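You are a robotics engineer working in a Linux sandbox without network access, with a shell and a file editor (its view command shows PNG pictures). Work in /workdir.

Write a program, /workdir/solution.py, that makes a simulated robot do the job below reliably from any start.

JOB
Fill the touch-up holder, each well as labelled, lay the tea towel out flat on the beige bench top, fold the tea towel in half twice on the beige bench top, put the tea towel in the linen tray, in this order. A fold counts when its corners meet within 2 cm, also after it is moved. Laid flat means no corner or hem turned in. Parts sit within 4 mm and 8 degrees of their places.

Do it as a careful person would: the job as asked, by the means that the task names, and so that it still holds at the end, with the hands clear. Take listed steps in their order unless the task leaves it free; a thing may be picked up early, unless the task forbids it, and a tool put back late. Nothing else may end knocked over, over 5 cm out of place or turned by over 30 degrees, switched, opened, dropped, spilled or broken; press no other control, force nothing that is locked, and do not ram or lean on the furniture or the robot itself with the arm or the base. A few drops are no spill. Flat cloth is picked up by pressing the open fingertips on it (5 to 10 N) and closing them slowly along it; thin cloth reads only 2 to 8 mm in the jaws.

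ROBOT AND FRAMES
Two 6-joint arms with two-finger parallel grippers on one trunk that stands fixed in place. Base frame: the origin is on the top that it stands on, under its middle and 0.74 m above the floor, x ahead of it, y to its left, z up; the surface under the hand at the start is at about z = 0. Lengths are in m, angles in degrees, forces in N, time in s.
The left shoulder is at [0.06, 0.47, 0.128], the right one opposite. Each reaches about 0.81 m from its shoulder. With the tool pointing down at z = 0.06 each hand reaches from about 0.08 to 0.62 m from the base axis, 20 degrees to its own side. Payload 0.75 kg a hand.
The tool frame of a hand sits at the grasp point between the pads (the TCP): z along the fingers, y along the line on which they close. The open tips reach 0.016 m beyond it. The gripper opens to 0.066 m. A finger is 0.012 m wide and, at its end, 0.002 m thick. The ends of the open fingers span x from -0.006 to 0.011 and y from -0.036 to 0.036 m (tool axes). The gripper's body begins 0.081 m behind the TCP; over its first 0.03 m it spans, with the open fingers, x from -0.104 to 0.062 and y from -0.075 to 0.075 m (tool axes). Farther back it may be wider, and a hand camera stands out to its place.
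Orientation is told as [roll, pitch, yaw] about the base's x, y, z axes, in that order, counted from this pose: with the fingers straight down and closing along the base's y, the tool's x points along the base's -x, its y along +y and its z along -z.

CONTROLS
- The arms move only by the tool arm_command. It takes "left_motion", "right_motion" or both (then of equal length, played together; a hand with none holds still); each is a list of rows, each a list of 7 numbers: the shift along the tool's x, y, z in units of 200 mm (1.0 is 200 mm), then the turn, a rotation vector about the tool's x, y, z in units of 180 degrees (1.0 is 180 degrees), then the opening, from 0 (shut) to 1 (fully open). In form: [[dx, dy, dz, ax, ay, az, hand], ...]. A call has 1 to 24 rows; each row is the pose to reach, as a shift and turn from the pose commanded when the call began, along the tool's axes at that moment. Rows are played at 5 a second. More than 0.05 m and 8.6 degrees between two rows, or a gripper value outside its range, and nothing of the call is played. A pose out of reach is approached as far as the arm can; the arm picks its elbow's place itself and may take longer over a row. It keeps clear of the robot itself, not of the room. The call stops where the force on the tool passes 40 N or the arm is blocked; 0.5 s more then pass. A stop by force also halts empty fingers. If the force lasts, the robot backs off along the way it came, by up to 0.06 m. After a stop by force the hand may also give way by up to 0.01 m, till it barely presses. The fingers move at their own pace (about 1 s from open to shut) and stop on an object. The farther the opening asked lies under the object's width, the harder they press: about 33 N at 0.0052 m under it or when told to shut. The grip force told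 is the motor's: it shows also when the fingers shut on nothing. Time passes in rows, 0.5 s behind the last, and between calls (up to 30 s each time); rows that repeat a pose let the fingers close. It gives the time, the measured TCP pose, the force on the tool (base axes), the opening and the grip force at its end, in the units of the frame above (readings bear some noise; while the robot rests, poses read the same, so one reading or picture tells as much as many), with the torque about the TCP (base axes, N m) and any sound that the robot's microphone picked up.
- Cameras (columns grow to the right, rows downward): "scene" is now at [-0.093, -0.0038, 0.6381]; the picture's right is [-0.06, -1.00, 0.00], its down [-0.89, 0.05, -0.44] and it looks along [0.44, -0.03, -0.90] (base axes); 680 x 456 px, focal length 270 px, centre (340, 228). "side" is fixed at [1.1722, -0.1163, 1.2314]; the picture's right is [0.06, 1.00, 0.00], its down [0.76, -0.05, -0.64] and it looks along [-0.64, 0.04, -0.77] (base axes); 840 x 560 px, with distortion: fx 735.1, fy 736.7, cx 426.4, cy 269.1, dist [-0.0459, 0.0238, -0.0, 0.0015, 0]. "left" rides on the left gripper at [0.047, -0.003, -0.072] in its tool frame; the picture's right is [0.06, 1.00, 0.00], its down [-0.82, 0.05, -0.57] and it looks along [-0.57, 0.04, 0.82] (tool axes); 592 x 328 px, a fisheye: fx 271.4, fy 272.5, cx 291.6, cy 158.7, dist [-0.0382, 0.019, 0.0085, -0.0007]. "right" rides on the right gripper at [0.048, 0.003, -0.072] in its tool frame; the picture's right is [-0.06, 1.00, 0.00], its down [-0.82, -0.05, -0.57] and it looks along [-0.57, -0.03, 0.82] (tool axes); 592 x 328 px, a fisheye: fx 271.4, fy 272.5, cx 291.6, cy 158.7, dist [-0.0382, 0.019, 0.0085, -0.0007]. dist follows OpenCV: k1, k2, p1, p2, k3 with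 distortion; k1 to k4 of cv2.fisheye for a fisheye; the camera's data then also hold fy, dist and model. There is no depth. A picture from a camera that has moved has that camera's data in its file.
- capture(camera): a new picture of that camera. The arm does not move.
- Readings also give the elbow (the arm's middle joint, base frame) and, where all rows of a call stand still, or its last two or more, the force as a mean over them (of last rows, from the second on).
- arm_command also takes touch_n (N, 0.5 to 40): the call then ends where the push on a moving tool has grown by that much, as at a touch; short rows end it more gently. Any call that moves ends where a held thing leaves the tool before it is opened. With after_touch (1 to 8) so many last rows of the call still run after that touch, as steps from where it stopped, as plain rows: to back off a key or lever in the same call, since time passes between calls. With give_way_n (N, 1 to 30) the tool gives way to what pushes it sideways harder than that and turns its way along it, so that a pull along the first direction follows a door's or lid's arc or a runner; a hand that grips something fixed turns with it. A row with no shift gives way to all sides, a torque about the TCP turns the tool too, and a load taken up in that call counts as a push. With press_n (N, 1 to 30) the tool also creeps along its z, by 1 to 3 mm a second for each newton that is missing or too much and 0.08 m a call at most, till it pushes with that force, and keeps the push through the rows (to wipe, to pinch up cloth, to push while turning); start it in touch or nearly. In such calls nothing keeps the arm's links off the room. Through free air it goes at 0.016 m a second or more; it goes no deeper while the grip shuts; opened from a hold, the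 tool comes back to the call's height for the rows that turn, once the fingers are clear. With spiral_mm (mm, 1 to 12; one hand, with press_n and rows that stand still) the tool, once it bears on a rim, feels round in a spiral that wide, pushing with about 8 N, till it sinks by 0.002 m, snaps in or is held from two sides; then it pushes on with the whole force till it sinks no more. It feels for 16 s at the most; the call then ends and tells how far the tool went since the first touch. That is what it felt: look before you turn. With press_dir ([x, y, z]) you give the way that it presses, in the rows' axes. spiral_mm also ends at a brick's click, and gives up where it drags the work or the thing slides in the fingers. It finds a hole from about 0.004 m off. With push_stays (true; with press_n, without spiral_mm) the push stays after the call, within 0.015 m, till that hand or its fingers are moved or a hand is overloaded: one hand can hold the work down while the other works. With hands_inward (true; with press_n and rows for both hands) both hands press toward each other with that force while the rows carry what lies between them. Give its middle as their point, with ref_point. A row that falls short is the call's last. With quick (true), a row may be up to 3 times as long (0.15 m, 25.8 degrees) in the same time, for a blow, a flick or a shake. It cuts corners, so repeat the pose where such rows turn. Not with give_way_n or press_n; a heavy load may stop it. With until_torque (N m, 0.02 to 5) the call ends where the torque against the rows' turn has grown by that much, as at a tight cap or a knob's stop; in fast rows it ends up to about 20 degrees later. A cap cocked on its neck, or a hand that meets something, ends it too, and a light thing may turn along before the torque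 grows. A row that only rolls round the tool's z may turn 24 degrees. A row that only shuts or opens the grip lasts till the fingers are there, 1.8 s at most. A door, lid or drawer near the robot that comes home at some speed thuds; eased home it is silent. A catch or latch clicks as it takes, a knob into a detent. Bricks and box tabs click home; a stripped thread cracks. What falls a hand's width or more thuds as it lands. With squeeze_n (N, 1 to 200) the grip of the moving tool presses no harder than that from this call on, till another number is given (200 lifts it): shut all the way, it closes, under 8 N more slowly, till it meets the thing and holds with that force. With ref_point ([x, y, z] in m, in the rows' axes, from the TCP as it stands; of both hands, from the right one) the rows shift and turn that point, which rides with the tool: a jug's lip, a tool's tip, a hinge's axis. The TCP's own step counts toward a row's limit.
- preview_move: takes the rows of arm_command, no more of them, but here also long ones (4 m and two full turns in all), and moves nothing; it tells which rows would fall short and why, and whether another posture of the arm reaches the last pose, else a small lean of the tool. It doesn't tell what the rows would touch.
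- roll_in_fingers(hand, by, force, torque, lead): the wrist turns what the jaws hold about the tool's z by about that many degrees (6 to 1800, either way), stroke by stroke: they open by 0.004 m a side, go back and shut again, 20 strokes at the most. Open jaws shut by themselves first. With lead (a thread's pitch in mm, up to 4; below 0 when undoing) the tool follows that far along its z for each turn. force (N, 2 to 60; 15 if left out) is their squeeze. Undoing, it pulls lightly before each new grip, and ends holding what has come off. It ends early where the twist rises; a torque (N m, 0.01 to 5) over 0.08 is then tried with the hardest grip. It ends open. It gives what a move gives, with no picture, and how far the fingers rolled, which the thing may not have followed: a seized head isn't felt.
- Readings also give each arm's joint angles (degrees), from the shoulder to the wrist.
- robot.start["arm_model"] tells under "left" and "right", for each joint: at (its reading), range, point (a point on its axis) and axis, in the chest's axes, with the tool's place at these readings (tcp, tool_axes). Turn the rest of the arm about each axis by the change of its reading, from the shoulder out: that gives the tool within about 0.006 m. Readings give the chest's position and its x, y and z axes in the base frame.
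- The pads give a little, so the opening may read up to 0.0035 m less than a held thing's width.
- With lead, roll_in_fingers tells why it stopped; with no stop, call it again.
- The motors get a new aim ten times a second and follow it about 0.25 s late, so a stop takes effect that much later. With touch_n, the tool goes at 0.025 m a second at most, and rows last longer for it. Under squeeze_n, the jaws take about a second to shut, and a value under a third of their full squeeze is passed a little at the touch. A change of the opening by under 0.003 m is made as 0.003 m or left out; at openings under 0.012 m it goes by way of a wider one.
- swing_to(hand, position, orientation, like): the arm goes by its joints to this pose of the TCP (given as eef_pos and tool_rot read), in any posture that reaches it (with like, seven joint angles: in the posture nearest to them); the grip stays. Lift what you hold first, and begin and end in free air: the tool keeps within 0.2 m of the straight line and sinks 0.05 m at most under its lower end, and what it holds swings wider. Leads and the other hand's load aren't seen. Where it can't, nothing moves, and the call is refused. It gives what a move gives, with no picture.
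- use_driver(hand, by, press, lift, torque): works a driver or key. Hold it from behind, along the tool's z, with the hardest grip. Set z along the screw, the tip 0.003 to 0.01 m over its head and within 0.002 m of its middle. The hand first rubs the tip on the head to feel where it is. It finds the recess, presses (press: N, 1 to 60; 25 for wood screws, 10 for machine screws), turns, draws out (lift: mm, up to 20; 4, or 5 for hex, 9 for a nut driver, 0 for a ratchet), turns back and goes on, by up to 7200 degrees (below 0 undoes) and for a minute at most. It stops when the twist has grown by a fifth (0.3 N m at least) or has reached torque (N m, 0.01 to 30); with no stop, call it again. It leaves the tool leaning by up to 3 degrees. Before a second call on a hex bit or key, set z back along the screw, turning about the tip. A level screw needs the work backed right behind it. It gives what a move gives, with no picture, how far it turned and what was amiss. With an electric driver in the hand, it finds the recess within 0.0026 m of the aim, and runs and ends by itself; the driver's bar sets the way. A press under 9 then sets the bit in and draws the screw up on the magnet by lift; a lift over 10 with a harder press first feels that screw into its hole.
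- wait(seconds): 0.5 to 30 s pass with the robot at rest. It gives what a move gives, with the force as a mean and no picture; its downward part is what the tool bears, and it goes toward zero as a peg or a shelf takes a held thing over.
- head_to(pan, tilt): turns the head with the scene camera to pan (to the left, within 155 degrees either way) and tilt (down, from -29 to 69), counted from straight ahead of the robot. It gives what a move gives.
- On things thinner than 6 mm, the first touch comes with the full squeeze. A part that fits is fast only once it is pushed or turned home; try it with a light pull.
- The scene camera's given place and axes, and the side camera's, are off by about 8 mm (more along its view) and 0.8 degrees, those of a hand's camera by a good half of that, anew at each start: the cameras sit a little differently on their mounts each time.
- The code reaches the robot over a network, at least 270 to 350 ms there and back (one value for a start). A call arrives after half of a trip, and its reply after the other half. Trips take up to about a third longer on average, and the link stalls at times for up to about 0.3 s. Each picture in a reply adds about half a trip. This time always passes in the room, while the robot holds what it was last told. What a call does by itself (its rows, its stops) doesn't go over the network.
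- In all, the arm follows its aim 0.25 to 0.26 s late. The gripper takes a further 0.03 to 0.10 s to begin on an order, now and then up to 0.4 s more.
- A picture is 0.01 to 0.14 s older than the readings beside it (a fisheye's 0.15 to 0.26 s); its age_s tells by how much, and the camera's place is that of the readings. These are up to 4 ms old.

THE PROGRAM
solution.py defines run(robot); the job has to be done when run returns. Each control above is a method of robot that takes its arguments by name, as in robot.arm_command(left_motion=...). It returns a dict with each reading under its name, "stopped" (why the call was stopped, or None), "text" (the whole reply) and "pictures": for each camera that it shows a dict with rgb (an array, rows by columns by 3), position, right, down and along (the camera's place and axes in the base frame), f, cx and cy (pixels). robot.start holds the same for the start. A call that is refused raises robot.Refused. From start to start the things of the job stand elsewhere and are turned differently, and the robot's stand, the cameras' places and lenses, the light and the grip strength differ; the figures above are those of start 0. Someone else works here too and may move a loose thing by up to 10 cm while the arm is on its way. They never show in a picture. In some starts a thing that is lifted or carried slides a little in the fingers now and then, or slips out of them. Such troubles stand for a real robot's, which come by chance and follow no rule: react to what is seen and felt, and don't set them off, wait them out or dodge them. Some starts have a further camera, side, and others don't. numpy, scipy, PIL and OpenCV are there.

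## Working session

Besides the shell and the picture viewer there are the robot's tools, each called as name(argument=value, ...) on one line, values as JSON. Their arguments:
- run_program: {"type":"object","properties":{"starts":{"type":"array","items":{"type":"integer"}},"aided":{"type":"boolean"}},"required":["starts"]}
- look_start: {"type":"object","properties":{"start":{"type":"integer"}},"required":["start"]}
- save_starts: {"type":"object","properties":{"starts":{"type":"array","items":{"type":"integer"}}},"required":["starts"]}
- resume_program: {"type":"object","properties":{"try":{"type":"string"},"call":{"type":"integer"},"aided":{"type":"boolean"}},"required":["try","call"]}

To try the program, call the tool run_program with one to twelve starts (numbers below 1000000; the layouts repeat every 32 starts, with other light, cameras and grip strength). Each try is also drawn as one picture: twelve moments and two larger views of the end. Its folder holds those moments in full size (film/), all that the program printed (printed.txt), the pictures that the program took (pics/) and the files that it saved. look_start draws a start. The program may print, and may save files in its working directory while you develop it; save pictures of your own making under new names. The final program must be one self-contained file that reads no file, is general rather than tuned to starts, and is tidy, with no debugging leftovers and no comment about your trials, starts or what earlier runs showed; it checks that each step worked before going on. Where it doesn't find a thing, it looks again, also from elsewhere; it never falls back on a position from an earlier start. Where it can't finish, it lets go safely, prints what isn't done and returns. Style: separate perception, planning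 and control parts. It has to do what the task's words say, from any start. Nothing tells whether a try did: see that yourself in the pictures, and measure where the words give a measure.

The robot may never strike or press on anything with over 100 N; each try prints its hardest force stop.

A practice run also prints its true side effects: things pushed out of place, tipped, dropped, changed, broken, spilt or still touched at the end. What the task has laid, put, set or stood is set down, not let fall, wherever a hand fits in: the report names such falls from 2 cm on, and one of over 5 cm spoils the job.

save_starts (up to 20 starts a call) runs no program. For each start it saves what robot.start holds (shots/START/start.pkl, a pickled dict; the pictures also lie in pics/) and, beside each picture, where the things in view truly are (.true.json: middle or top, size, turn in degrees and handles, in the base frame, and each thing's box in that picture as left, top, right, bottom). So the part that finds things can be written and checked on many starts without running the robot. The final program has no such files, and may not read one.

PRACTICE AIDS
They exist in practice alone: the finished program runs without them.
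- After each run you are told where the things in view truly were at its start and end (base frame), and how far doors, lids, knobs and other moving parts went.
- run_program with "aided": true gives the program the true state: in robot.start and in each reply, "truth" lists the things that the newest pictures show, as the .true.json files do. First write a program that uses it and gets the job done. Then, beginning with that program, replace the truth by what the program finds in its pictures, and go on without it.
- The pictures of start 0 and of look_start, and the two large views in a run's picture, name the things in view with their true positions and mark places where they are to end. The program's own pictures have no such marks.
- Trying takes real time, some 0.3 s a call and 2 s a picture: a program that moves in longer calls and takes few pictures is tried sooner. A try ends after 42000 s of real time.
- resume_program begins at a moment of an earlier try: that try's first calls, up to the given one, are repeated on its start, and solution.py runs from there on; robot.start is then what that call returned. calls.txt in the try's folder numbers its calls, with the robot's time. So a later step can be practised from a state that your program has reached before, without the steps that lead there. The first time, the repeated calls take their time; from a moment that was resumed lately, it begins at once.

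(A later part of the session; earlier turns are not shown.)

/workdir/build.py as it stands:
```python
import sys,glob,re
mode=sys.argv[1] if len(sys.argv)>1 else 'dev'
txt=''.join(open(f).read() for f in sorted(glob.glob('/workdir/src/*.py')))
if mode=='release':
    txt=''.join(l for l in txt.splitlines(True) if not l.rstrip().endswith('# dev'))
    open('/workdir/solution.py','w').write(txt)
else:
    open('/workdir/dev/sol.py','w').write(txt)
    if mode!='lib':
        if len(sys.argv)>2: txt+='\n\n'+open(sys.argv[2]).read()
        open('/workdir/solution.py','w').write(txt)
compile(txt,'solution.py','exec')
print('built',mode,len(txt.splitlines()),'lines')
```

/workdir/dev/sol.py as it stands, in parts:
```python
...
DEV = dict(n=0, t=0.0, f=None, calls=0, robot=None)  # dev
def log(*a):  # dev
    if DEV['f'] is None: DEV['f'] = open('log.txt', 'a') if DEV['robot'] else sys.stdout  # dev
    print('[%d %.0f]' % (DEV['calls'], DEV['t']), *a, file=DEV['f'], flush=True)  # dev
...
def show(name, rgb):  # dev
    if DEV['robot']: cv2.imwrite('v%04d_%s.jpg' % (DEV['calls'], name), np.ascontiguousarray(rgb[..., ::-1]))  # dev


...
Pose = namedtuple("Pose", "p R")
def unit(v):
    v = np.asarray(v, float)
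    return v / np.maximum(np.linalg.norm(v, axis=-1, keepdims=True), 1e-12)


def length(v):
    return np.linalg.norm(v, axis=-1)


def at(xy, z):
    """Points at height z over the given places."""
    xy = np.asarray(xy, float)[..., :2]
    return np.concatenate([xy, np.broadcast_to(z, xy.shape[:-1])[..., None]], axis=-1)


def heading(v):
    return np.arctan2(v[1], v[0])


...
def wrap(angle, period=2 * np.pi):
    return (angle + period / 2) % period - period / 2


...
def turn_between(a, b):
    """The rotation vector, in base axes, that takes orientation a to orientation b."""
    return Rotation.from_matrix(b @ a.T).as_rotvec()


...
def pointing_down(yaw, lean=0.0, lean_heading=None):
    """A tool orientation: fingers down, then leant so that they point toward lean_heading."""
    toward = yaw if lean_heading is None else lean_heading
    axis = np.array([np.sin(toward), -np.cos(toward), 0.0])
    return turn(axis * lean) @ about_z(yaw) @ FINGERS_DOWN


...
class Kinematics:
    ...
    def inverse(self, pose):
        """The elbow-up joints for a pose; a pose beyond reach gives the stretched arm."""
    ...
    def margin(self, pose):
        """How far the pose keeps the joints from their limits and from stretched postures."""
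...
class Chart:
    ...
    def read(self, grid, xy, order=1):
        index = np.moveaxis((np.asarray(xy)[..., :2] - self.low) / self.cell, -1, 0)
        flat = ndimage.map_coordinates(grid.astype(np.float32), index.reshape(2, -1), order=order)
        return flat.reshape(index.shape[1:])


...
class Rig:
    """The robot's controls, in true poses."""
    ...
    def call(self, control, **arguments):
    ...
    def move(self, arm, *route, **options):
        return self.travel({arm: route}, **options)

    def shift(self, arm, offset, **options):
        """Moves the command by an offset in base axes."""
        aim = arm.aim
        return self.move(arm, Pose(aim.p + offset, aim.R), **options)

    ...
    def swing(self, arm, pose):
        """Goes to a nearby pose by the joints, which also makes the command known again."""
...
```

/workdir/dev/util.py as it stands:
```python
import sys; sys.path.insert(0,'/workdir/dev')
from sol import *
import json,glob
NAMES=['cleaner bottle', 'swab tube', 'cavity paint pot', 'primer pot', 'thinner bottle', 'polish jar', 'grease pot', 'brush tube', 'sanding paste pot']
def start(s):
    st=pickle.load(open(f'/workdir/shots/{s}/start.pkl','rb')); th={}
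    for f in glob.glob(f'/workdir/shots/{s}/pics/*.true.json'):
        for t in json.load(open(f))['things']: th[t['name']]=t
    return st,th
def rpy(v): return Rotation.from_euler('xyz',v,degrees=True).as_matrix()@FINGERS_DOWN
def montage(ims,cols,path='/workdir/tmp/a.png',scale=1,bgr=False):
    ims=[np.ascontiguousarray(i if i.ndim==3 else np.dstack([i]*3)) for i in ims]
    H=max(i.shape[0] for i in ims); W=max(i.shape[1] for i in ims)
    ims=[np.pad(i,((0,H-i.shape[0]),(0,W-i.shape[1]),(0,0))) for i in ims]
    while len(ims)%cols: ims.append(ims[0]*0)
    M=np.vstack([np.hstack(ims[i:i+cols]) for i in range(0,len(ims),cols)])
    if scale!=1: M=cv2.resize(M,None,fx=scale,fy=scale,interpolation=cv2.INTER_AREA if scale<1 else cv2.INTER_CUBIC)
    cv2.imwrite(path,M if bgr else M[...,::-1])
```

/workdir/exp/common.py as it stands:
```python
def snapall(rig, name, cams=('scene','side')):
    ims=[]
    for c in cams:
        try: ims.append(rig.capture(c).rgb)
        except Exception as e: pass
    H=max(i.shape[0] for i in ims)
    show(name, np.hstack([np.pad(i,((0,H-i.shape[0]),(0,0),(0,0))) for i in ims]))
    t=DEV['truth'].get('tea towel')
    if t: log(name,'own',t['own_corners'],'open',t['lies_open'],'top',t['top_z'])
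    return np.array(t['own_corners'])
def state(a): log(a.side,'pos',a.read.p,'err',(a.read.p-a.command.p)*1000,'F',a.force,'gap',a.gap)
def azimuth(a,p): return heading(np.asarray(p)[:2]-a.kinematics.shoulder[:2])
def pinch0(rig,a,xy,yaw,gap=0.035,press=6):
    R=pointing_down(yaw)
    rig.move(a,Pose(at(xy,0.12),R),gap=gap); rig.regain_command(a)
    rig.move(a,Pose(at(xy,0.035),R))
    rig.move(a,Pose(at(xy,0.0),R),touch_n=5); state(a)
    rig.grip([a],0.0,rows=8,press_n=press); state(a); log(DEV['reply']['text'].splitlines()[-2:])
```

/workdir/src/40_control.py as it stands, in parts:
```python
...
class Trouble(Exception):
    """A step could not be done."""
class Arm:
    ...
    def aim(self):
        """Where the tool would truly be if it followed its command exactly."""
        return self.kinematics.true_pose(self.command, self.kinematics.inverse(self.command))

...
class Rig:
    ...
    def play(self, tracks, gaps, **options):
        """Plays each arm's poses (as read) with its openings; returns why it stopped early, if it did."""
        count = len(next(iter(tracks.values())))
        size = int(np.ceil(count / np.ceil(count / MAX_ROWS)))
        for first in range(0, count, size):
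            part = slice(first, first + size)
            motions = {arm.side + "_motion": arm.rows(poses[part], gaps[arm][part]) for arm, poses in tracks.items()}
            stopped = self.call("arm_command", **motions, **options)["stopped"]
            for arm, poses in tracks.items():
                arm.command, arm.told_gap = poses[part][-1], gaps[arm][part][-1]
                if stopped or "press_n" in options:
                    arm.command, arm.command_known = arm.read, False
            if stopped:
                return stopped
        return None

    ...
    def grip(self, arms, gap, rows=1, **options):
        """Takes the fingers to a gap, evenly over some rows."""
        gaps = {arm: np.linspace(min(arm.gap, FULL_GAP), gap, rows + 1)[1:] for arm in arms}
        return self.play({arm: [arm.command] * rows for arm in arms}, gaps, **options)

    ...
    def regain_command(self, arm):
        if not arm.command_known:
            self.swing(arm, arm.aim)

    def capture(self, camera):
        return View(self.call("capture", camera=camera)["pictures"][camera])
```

```bash
cd /workdir/runs/006_start0 && cat log.txt && cat calls.txt | cut -c1-150 | tail -8 && cat > /workdir/dev/mv.py <<'E'
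import sys,glob,cv2,numpy as np
sys.path.insert(0,'/workdir/dev')
from util import montage
# usage: mv.py cols scale glob...
cols=int(sys.argv[1]); sc=float(sys.argv[2]); fs=[f for g in sys.argv[3:] for f in sorted(glob.glob(g))]
ims=[]
for f in fs:
    im=cv2.imread(f); im=cv2.resize(im,None,fx=sc,fy=sc,interpolation=cv2.INTER_AREA if sc<1 else cv2.INTER_CUBIC)
    cv2.putText(im,f.split('/')[-1][:-4],(3,14),0,0.5,(0,255,255),1); ims.append(im)
montage(ims,cols,bgr=True); print(len(ims))
E
python3 /workdir/dev/mv.py 2 0.55 'v*.jpg'
```

```text
[4 4] start own [[0.446, -0.108, 0.002], [0.314, -0.132, 0.01], [0.495, 0.01, 0.03], [0.559, -0.116, 0.001]] open 0.22 top 0.068
[7 11]    stopped: stopped in row 1 (right hand): the force on the tool changed by as much as was asked; the commanded pose now lies on the row's line, as far along as the tool got
[7 11] right pos [ 0.4502 -0.0989  0.0191] err [0. 0. 0.] F [-3.  -2.1  1.8] gap 0.0349
[8 14] right pos [ 0.4534 -0.097   0.0203] err [0. 0. 0.] F [ 1.4  0.7 10.6] gap 0.0085
[8 14] ['chest axes: [[1.0, 0.0, 0.0002], [0.0, 1.0, 0.0], [-0.0002, 0.0, 1.0]]', 'head pan, tilt: [-3.2, 63.6]']
[10 14] pinched own [[0.443, -0.11, 0.001], [0.314, -0.133, 0.011], [0.497, 0.006, 0.03], [0.559, -0.122, 0.001]] open 0.23 top 0.067
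[11 17] right pos [ 0.3833 -0.0991  0.1767] err [  3.3   0.9 -23.3] F [ 0.7 -0.2 -2.6] gap 0.0025
[13 17] lift own [[0.398, -0.112, 0.048], [0.302, -0.14, 0.001], [0.473, -0.025, 0.001], [0.451, -0.171, 0.001]] open 0.28 top 0.174
[14 20] right pos [ 0.384  -0.0941  0.3297] err [  4.    5.9 -20.3] F [2.1 2.1 0.2] gap 0.0025
[16 20] lift own [[0.396, -0.082, 0.204], [0.453, -0.118, 0.037], [0.374, -0.015, 0.001], [0.377, -0.035, 0.058]] open 0.16 top 0.318
[17 23] right pos [ 0.3855 -0.0905  0.4804] err [  5.5   9.5 -19.6] F [ 0.3  1.2 -1.7] gap 0.0025
[19 23] lift own [[0.4, -0.069, 0.367], [0.434, -0.075, 0.181], [0.339, -0.055, 0.065], [0.371, -0.036, 0.194]] open 0.12 top 0.474
[20 25] right pos [ 0.3788 -0.0987  0.6187] err [-1.2  1.3 -1.3] F [-2.4 -1.6 -4.3] gap 0.0025
[22 25] lift own [[0.372, -0.074, 0.519], [0.441, -0.103, 0.317], [0.412, -0.082, 0.201], [0.367, -0.032, 0.324]] open 0.1 top 0.62
[26 29] hang own [[0.372, -0.074, 0.519], [0.439, -0.103, 0.317], [0.411, -0.081, 0.202], [0.367, -0.029, 0.325]] open 0.1 top 0.62
[27 32] right pos [ 0.3781 -0.0898  0.6182] err [  58.1 -209.8   18.2] F [-0.5 -1.5 -2.4] gap 0.0025
[29 32] over own [[0.37, -0.066, 0.517], [0.44, -0.096, 0.315], [0.409, -0.074, 0.199], [0.364, -0.022, 0.322]] open 0.1 top 0.618
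[30 39] right pos [ 0.1934 -0.47    0.0717] err [ -56.6 -170.    21.7] F [-1.8  0.2  2.3] gap 0.0025
[32 39] laid own [[0.242, -0.41, 0.012], [0.373, -0.335, 0.013], [0.36, -0.217, 0.002], [0.204, -0.24, 0.016]] open 0.33 top 0.064
25 30.1 s capture
26 30.7 s capture
27 31.9 s arm_command
28 32.2 s capture
29 32.7 s capture
30 38.6 s arm_command
31 39.0 s capture
32 39.6 s capture
9
```

View /workdir/tmp/a.png

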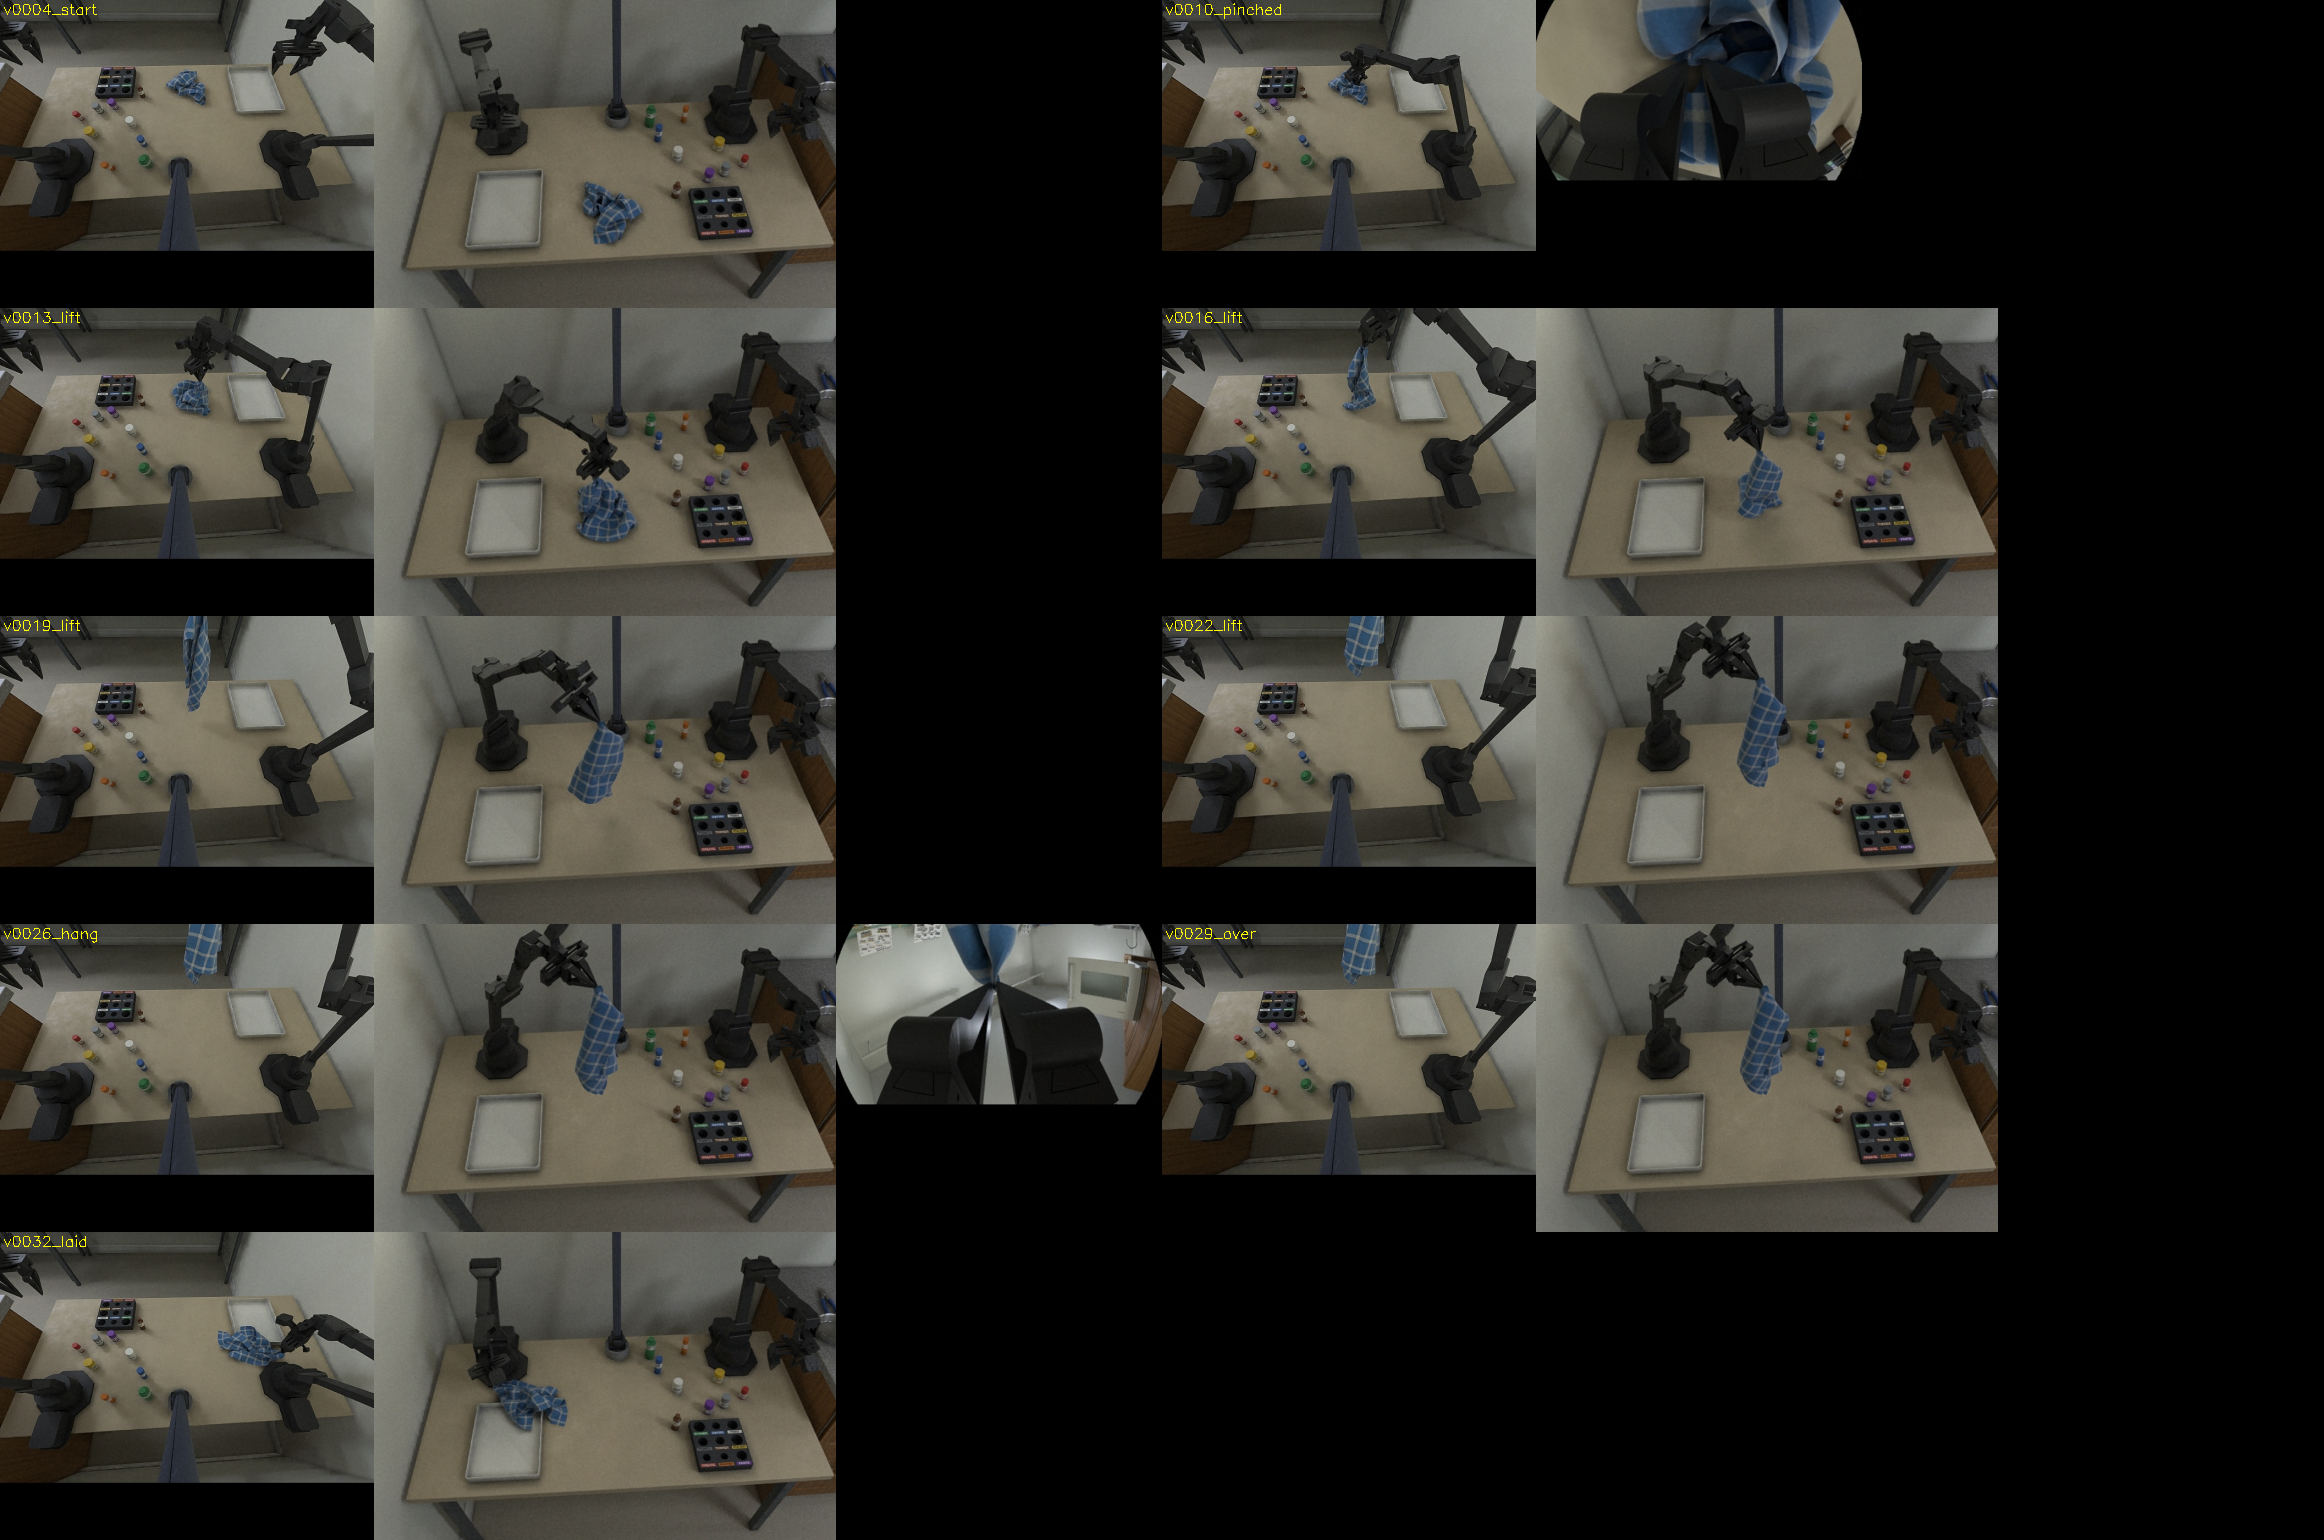

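```bash
cd /workdir && cat > exp/e2.py <<'E'
exec(open('/workdir/exp/common.py').read())
def dev(a):
    k=a.kinematics
    return np.degrees(k.inverse(a.read)-k.inverse(a.command)).round(2)
def run(robot):
    rig=Rig(robot); L,R=rig.arms
    rig.swing(R,Pose(np.array([0.3,-0.4,0.25]),pointing_down(0)))
    rig.move(R,Pose(np.array([0.75,-0.4,0.25]),pointing_down(0))); log(DEV['reply']['text'].splitlines()[:2], DEV['reply']['text'].splitlines()[-2:]); log({k:v for k,v in DEV['reply'].items() if k not in ('text','truth') and not k.startswith(('left_','right_'))}); state(R)
    rig.swing(R,Pose(np.array([0.3,-0.4,0.25]),pointing_down(0)))
    rig.swing(L,Pose(np.array([0.45,0.32,0.2]),pointing_down(0)))
    rng=np.random.default_rng(0)
    for trial in range(6):
        T=Pose(np.array([0.47,0.32,0.085])+rng.uniform(-0.05,0.05,3)*[1,1,0],pointing_down(rng.uniform(-.7,.7)))
        rig.move(L,Pose(T.p+[0,0,0.08],T.R)); rig.move(L,T,speed=0.1,rest=1)
        log('trial',trial,'err',((L.read.p-T.p)*1000).round(1),np.degrees(turn_between(T.R,L.read.R)).round(1),dev(L))
        for it in range(6):
            e=T.p-L.read.p
            if trial<2:
                rig.call('wait',seconds=1.0)
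            elif trial<4:
                rig.shift(L,e*[1,1,0.5],rest=1)
            else:
                c=L.command; n=Pose(c.p+e*[0.8,0.8,0.8],c.R)
                rig.move(L,Pose(n.p+[0,0,0.03],n.R),n,speed=0.08,rest=1)
            log('   err',((L.read.p-T.p)*1000).round(1),np.degrees(turn_between(T.R,L.read.R)).round(1),dev(L),L.force)
E
python3 build.py dev exp/e2.py
```

```text
built dev 828 lines
```

run_program(starts=[0])

```text
start 0: the program ran to its end; ended at 94 s after 52 calls; force stops 0; side effects: none; picture: runs/007_start0/film.png
truly, at the start (base frame, m): cleaner bottle middle [0.035, 0.133, 0.053], turned -175.0 degrees; swab tube middle [0.122, 0.154, 0.043], turned -133.0 degrees; cavity paint pot middle [0.221, 0.215, 0.03], turned 92.0 degrees; primer pot middle [0.304, 0.379, 0.03], turned -76.0 degrees; thinner bottle middle [0.389, 0.181, 0.04], turned 47.0 degrees; polish jar middle [0.181, 0.385, 0.028], turned 116.0 degrees; grease pot middle [0.268, 0.461, 0.028], turned -78.0 degrees; brush tube middle [0.024, 0.278, 0.043], turned 170.0 degrees; sanding paste pot middle [0.326, 0.313, 0.028], turned -26.0 degrees; tea towel middle [0.434, -0.061, 0.021], its own corners [[0.446, -0.108, 0.002], [0.314, -0.132, 0.01], [0.495, 0.01, 0.03], [0.559, -0.116, 0.001]], 22% lying open; beige bench top top [0.26, -0.02, 0.0], turned 90.0 degrees; tray top [0.41, -0.415, 0.004], turned 90.0 degrees; touch-up holder middle [0.475, 0.32, 0.016], turned 90.0 degrees; linen tray middle [0.41, -0.415, 0.015], turned 90.0 degrees
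truly, at the end (base frame, m): cleaner bottle middle [0.035, 0.133, 0.053], turned -175.0 degrees; swab tube middle [0.122, 0.154, 0.043], turned -133.0 degrees; cavity paint pot middle [0.221, 0.215, 0.03], turned 92.0 degrees; primer pot middle [0.304, 0.379, 0.03], turned -76.0 degrees; thinner bottle middle [0.389, 0.181, 0.04], turned 47.0 degrees; polish jar middle [0.181, 0.385, 0.028], turned 116.0 degrees; grease pot middle [0.268, 0.461, 0.028], turned -78.0 degrees; brush tube middle [0.024, 0.278, 0.043], turned 170.0 degrees; sanding paste pot middle [0.326, 0.313, 0.028], turned -26.0 degrees; tea towel middle [0.434, -0.061, 0.021], its own corners [[0.446, -0.108, 0.002], [0.314, -0.132, 0.01], [0.495, 0.01, 0.03], [0.559, -0.116, 0.001]], 22% lying open; beige bench top top [0.26, -0.02, 0.0], turned 90.0 degrees; tray top [0.41, -0.415, 0.004], turned 90.0 degrees; touch-up holder middle [0.475, 0.32, 0.016], turned 90.0 degrees; linen tray middle [0.41, -0.415, 0.015], turned 90.0 degrees
```

```bash
cd /workdir && cat $(ls -d runs/* | tail -1)/log.txt
```

```text
[2 5] ['t: 4.7', 'left_eef_pos: [0.3124, 0.3224, 0.3444]'] ['chest axes: [[1.0, 0.0, 0.0], [0.0, 1.0, 0.0], [0.0, 0.0, 1.0]]', 'head pan, tilt: [-3.2, 63.6]']
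[2 5] {'stopped': None, 't': 4.7, 'right hand out of reach, approached as far as the arm can': 'row 7 (row 7: the arm is stretched; short by 0.018 m and 0.0 degrees)', "right joints allow a turn about the tool's z of": [160.0, -180.0], 'chest position': [0.0001, 0.0001, 0.1282], 'chest axes': [[1.0, 0.0, 0.0], [0.0, 1.0, 0.0], [0.0, 0.0, 1.0]], 'head pan, tilt': [-3.2, 63.6], 'pictures': {}}
[2 5] right pos [ 0.5694 -0.3992  0.2421] err [-180.6    0.8   -7.9] F [-6.2 -1.1 -2.6] gap 0.066
[6 13] trial 0 err [-0.3  0.7 -0.7] [0.2 0.4 0.5] [ 0.06  0.21 -0.19  0.02  0.4  -0.42]
[7 15]    err [-0.6  0.9 -1.2] [0.2 0.5 0.5] [ 0.06  0.24 -0.14  0.05  0.41 -0.44] [-0.1  0.1  1.6]
[8 17]    err [-0.9  0.9 -2.1] [0.2 0.5 0.5] [ 0.09  0.26  0.01 -0.06  0.27 -0.38] [-0.4  0.4  1.9]
[9 19]    err [-1.1  0.9 -2.6] [0.2 0.6 0.4] [ 0.07  0.32  0.01 -0.03  0.3  -0.31] [-0.2 -0.1  1.3]
[10 20]    err [-1.3  1.1 -2.9] [0.3 0.7 0.4] [ 0.07  0.35  0.02  0.    0.36 -0.32] [0.2 0.3 1. ]
[11 22]    err [-1.4  1.1 -3.3] [0.3 0.7 0.4] [ 0.06  0.36  0.09  0.    0.28 -0.32] [0.1 0.1 1.2]
[12 24]    err [-1.7  1.1 -3.5] [0.3 0.7 0.4] [ 0.05  0.32  0.19  0.    0.22 -0.34] [-0.2  0.2  1.4]
[14 29] trial 1 err [-0.2 -0.6 -1.3] [ 0.1  0.3 -0.1] [-0.1   0.24 -0.13  0.07  0.16 -0.02]
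[15 31]    err [-0.4 -0.5 -1.8] [ 0.2  0.4 -0.1] [-0.11  0.32 -0.15  0.1   0.24 -0.03] [ 0.5 -0.9  2. ]
[16 33]    err [-0.9 -0.2 -2.3] [ 0.2  0.5 -0.1] [-0.07  0.31 -0.03  0.04  0.22  0.03] [0.5 0.9 1.9]
[17 34]    err [-1.1  0.  -2.8] [ 0.2  0.6 -0.1] [-0.06  0.38 -0.05  0.08  0.3   0.02] [-0.7  0.1  2.7]
[18 36]    err [-1.   0.3 -3.5] [ 0.2  0.6 -0.1] [-0.02  0.43  0.02  0.08  0.19  0.06] [-0.4  0.1  1.7]
[19 38]    err [-1.2  0.4 -3.9] [ 0.2  0.6 -0.1] [-0.02  0.42  0.12  0.08  0.1   0.07] [-0.3  0.   1.7]
[20 40]    err [-1.4  0.4 -4.2] [ 0.3  0.7 -0.1] [-0.04  0.49  0.06  0.11  0.22  0.04] [-0.6  0.3  0.9]
[22 45] trial 2 err [-1.5  0.5 -0.6] [0.1 0.2 0.1] [-0.02 -0.12  0.3   0.09 -0.01 -0.15]
[23 46]    err [-1.8  0.8 -3.7] [0.2 0.6 0.1] [ 0.02  0.06  0.73  0.08 -0.16 -0.1 ] [-4.7  1.6  0.4]
[24 47]    err [-0.2  0.3 -2.7] [0.2 0.6 0.1] [ 0.06  0.07  0.88  0.08 -0.33 -0.06] [-5.3  2.6 -0.9]
[25 49]    err [ 0.2 -0.  -1.9] [ 0.2  0.6 -0. ] [ 0.06  0.15  0.88  0.08 -0.4   0.04] [-5.3  1.6 -0.9]
[26 50]    err [ 0.2 -0.  -1.7] [ 0.3  0.7 -0. ] [ 0.05  0.29  0.81  0.13 -0.38  0.01] [-3.8  1.8 -0.5]
[27 51]    err [-0.2 -0.  -1.5] [ 0.3  0.9 -0. ] [ 0.04  0.45  0.71  0.12 -0.21  0.01] [-4.7  0.3 -1.1]
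[28 52]    err [ 0.1 -0.  -1.2] [ 0.3  0.8 -0. ] [ 0.07  0.44  0.8   0.08 -0.4   0.05] [-4.   0.7 -0.8]
[30 56] trial 3 err [-0.   1.6 -1.3] [ 0.2  0.4 -0.1] [ 0.17  0.28 -0.21  0.02  0.43  0.24]
[31 57]    err [-0.6  1.  -1.8] [ 0.3  0.5 -0.1] [0.25 0.21 0.14 0.03 0.26 0.32] [-0.4  0.1  0.4]
[32 59]    err [-1.2  0.4 -4.1] [ 0.4  0.9 -0.1] [0.23 0.4  0.46 0.04 0.15 0.3 ] [-6.4  3.  -0.7]
[33 60]    err [-0.7 -0.4 -2.3] [ 0.4  0.9 -0.1] [0.15 0.29 0.67 0.04 0.03 0.23] [-6.6  2.2 -1.1]
[34 61]    err [-0.  -0.9 -1.8] [ 0.4  0.9 -0.1] [ 0.06  0.39  0.64  0.04 -0.03  0.13] [-6.4  3.  -0.5]
[35 62]    err [-0.1 -0.9 -1.3] [ 0.4  1.  -0.1] [ 0.    0.52  0.49 -0.06  0.09  0.1 ] [-6.2  2.8 -1.4]
[36 64]    err [-0.  -0.9 -1. ] [ 0.3  0.9 -0.1] [-0.09  0.53  0.55 -0.06 -0.08  0.01] [-4.2  2.1 -0.5]
[38 67] trial 4 err [-0.9 -0.1 -1.4] [0.1 0.2 0. ] [-0.08  0.07  0.17  0.06 -0.02 -0.09]
[39 69]    err [-0.9 -0.3 -0.2] [0.1 0.4 0. ] [-0.12  0.08  0.13  0.02  0.2  -0.13] [ 1.2 -1.2  2.8]
[40 71]    err [0.2 0.1 0.3] [0.1 0.3 0. ] [-0.1   0.05  0.11  0.04  0.15 -0.12] [ 1.1 -1.5  1.2]
[41 73]    err [0.5 0.2 0.2] [0.1 0.2 0. ] [-0.08  0.05  0.08  0.06  0.08 -0.1 ] [1.6 0.2 2.6]
[42 75]    err [-0.4  0.5 -0.9] [0.1 0.4 0. ] [-0.03  0.12  0.16  0.02  0.13 -0.04] [ 1.9 -1.1  2.3]
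[43 77]    err [ 0.4  0.4 -0.2] [0.1 0.3 0. ] [ 0.01  0.12  0.16  0.04  0.03 -0.  ] [ 1.7 -1.   2.5]
[44 79]    err [-0.9  0.7 -1.6] [0.3 0.6 0. ] [ 0.02  0.21  0.33  0.08  0.09 -0.  ] [ 2.1 -0.6  1. ]
[46 82] trial 5 err [0.3 1.2 0.4] [ 0.2  0.  -0. ] [ 0.09 -0.01 -0.08  0.17  0.21  0.03]
[47 84]    err [0.2 1.1 0.2] [ 0.2  0.  -0. ] [ 0.2  -0.06 -0.01  0.17  0.2   0.14] [-0.4 -0.4  2.1]
[48 86]    err [ 0.4 -0.8  0.1] [ 0.2  0.  -0.1] [ 0.09  0.07 -0.22  0.17  0.28  0.13] [ 1.9 -0.1  2.8]
[49 88]    err [-0.3 -0.5 -1.4] [ 0.2  0.1 -0.1] [ 0.05  0.18 -0.1   0.1   0.12  0.12] [0.9 0.4 2.1]
[50 90]    err [ 0.1 -0.4 -0.5] [ 0.2  0.1 -0.1] [ 0.02  0.25 -0.15  0.1   0.1   0.09] [ 2.2 -1.6  1.9]
[51 92]    err [-0.4 -0.1 -1.4] [ 0.3  0.3 -0. ] [-0.02  0.36 -0.05  0.12  0.03 -0.06] [ 1.2 -0.8  1.7]
[52 93]    err [-0.9  0.3 -1.4] [ 0.3  0.4 -0. ] [-0.05  0.38  0.16  0.13 -0.06 -0.09] [ 1.2 -1.   1.2]
```

```bash
cd /workdir && python3 - <<'E'
import re
p='src/40_control.py'; s=open(p).read()
s=s.replace('''            stopped = self.call("arm_command", **motions, **options)["stopped"]
''','''            reply = self.call("arm_command", **motions, **options)
            stopped = reply["stopped"] or next((key for key in reply if "out of reach" in key), None)
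            if stopped and not reply["stopped"]: log('   SHORT', stopped, reply[stopped])  # dev
''')
open(p,'w').write(s)
E
cat > exp/common.py <<'E'
def snapall(rig, name, cams=('side',)):
    ims=[]
    for c in cams:
        try:
            im=rig.capture(c).rgb
            ims.append(im[20:480,150:700] if c=='side' else im)
        except Exception as e: pass
    H=max(i.shape[0] for i in ims)
    show(name, np.hstack([np.pad(i,((0,H-i.shape[0]),(0,0),(0,0))) for i in ims]))
    t=DEV['truth'].get('tea towel')
    c=np.array(t['own_corners'])
    log(name,'own',t['own_corners'],'open',t['lies_open'],'top',t['top_z'],'sides',length(c-np.roll(c,-1,0)).round(3),'diag',length(c[:2]-c[2:]).round(3))
    return c
def state(a): log(a.side,'pos',a.read.p,'err',(a.read.p-a.command.p)*1000,'F',a.force,'gap',a.gap)
def azimuth(a,p): return heading(np.asarray(p)[:2]-a.kinematics.shoulder[:2])
def reach(a,p,yaw=None,least=0):
    p=np.array(p,float); az=azimuth(a,p); yaw=az if yaw is None else yaw
    for lean in np.radians(np.arange(least,100,2.5)):
        pose=Pose(p,pointing_down(yaw,lean,az))
        if a.kinematics.margin(pose)>0.05: return pose
    raise Trouble('out of reach %s'%p)
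def line(a,p,q,n=6,yaw=None,least=0): return [reach(a,np.array(p)+t*(np.array(q)-p),yaw,least) for t in np.linspace(0,1,n+1)[1:]]
def pinch0(rig,a,xy,yaw,gap=0.035,press=6):
    g=reach(a,at(xy,0.1),yaw)
    rig.move(a,g,gap=gap); rig.regain_command(a)
    rig.move(a,Pose(at(xy,0.035),g.R))
    rig.move(a,Pose(at(xy,0.0),g.R),touch_n=5); state(a)
    rig.grip([a],0.0,rows=8,press_n=press); state(a)
    rig.shift(a,[0,0,0.05]); rig.regain_command(a); state(a)
def park(rig,a):
    rig.move(a,Pose(at(a.aim.p,max(0.15,a.aim.p[2])),a.aim.R),reach(a,[0.3,a.kinematics.shoulder[1]*0.9,0.25]))
def near_yaw(a,xy,yaw,period=np.pi): az=azimuth(a,xy); return az+wrap(yaw-az,period)
E
cat > exp/e3.py <<'E'
exec(open('/workdir/exp/common.py').read())
def run(robot):
    rig=Rig(robot); L,R=rig.arms; R.told_gap=0
    rig.swing(R,reach(R,[0.38,-0.1,0.55]))
    rig.move(R,reach(R,[0.33,0.03,0.45]),speed=0.15)
    rig.move(R,*line(R,[0.33,0.03,0.45],[0.25,-0.27,0.04]),speed=0.15)
    rig.grip([R],0.04); park(rig,R)
    c=snapall(rig,'laid')
    i=int(np.argmax(c[:,1])); d=unit(c.mean(0)-c[i])[:2]; xy=c[i,:2]+0.015*d
    pinch0(rig,L,xy,near_yaw(L,xy,heading(d)))
    snapall(rig,'pinched',('side','left'))
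    rig.move(L,*line(L,L.aim.p,[0.28,0.03,0.54]))
    snapall(rig,'hang')
    rig.move(L,*line(L,L.aim.p,[0.33,-0.03,0.45]),*line(L,[0.33,-0.03,0.45],[0.45,0.12,0.2]),*line(L,[0.45,0.12,0.2],[0.33,0.2,0.16]),speed=0.15)
    c=snapall(rig,'laid',('side','scene'))
E
python3 build.py dev exp/e3.py
```

```text
built dev 820 lines
```

resume_program(try="runs/006_start0", call=26, aided=true)

```text
start 0: the program ran to its end; ended at 75 s after 20 calls; force stops 0; side effects: tk towel is still touched; picture: runs/008_start0/film.png
truly, at the start (base frame, m): cleaner bottle middle [0.035, 0.133, 0.053], turned -175.0 degrees; swab tube middle [0.122, 0.154, 0.043], turned -133.0 degrees; cavity paint pot middle [0.221, 0.215, 0.03], turned 92.0 degrees; primer pot middle [0.304, 0.379, 0.03], turned -76.0 degrees; thinner bottle middle [0.389, 0.181, 0.04], turned 47.0 degrees; polish jar middle [0.181, 0.385, 0.028], turned 116.0 degrees; grease pot middle [0.268, 0.461, 0.028], turned -78.0 degrees; brush tube middle [0.024, 0.278, 0.043], turned 170.0 degrees; sanding paste pot middle [0.326, 0.313, 0.028], turned -26.0 degrees; tea towel middle [0.434, -0.061, 0.021], its own corners [[0.446, -0.108, 0.002], [0.314, -0.132, 0.01], [0.495, 0.01, 0.03], [0.559, -0.116, 0.001]], 22% lying open; beige bench top top [0.26, -0.02, 0.0], turned 90.0 degrees; tray top [0.41, -0.415, 0.004], turned 90.0 degrees; touch-up holder middle [0.475, 0.32, 0.016], turned 90.0 degrees; linen tray middle [0.41, -0.415, 0.015], turned 90.0 degrees
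truly, at the end (base frame, m): cleaner bottle middle [0.035, 0.133, 0.053], turned -175.0 degrees; swab tube middle [0.122, 0.154, 0.043], turned -133.0 degrees; cavity paint pot middle [0.221, 0.215, 0.03], turned 92.0 degrees; primer pot middle [0.304, 0.379, 0.03], turned -76.0 degrees; thinner bottle middle [0.389, 0.181, 0.04], turned 47.0 degrees; polish jar middle [0.181, 0.385, 0.028], turned 116.0 degrees; grease pot middle [0.268, 0.461, 0.028], turned -78.0 degrees; brush tube middle [0.024, 0.278, 0.043], turned 170.0 degrees; sanding paste pot middle [0.326, 0.313, 0.028], turned -26.0 degrees; tea towel middle [0.379, 0.044, 0.024], its own corners [[0.339, -0.028, 0.001], [0.306, -0.024, 0.001], [0.314, 0.216, 0.147], [0.397, 0.093, 0.001]], 28% lying open; beige bench top top [0.26, -0.02, 0.0], turned 90.0 degrees; tray top [0.412, -0.417, 0.004], turned 90.0 degrees; touch-up holder middle [0.475, 0.32, 0.016], turned 90.0 degrees; linen tray middle [0.412, -0.417, 0.015], turned 90.0 degrees
```

```bash
cd /workdir && cd $(ls -d runs/* | tail -1) && pwd && cat log.txt && python3 /workdir/dev/mv.py 2 0.7 'v*.jpg'
```

```text
/workdir/runs/008_start0
[6 43] laid own [[0.236, -0.178, 0.033], [0.369, -0.118, 0.004], [0.347, -0.002, 0.035], [0.264, -0.059, 0.016]] open 0.27 top 0.055 sides [0.149 0.122 0.102 0.123] diag [0.208 0.121]
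[10 52]    stopped: stopped in row 1 (left hand): the force on the tool changed by as much as was asked; the commanded pose now lies on the row's line, as far along as the tool got
[10 52] left pos [ 0.3423 -0.0154  0.0143] err [0. 0. 0.] F [ 1.4 -2.4  4.9] gap 0.0348
[11 60] left pos [ 0.3428 -0.0169  0.0141] err [0. 0. 0.] F [-2.1  2.5  8.3] gap 0.0025
[13 62] left pos [ 0.3398 -0.0124  0.0385] err [ -3.    4.5 -25.6] F [-1.8  3.4 -2.3] gap 0.0024
[15 62] pinched own [[0.236, -0.178, 0.033], [0.369, -0.118, 0.004], [0.348, 0.009, 0.04], [0.267, -0.058, 0.011]] open 0.26 top 0.055 sides [0.149 0.134 0.109 0.126] diag [0.218 0.119]
[17 68] hang own [[0.309, -0.082, 0.04], [0.3, 0.148, 0.155], [0.285, 0.031, 0.502], [0.305, 0.094, 0.285]] open 0.1 top 0.521 sides [0.257 0.367 0.227 0.302] diag [0.476 0.141]
[20 73] laid own [[0.339, -0.028, 0.001], [0.306, -0.024, 0.001], [0.314, 0.216, 0.147], [0.397, 0.093, 0.001]] open 0.28 top 0.147 sides [0.033 0.281 0.208 0.134] diag [0.285 0.148]
4
```

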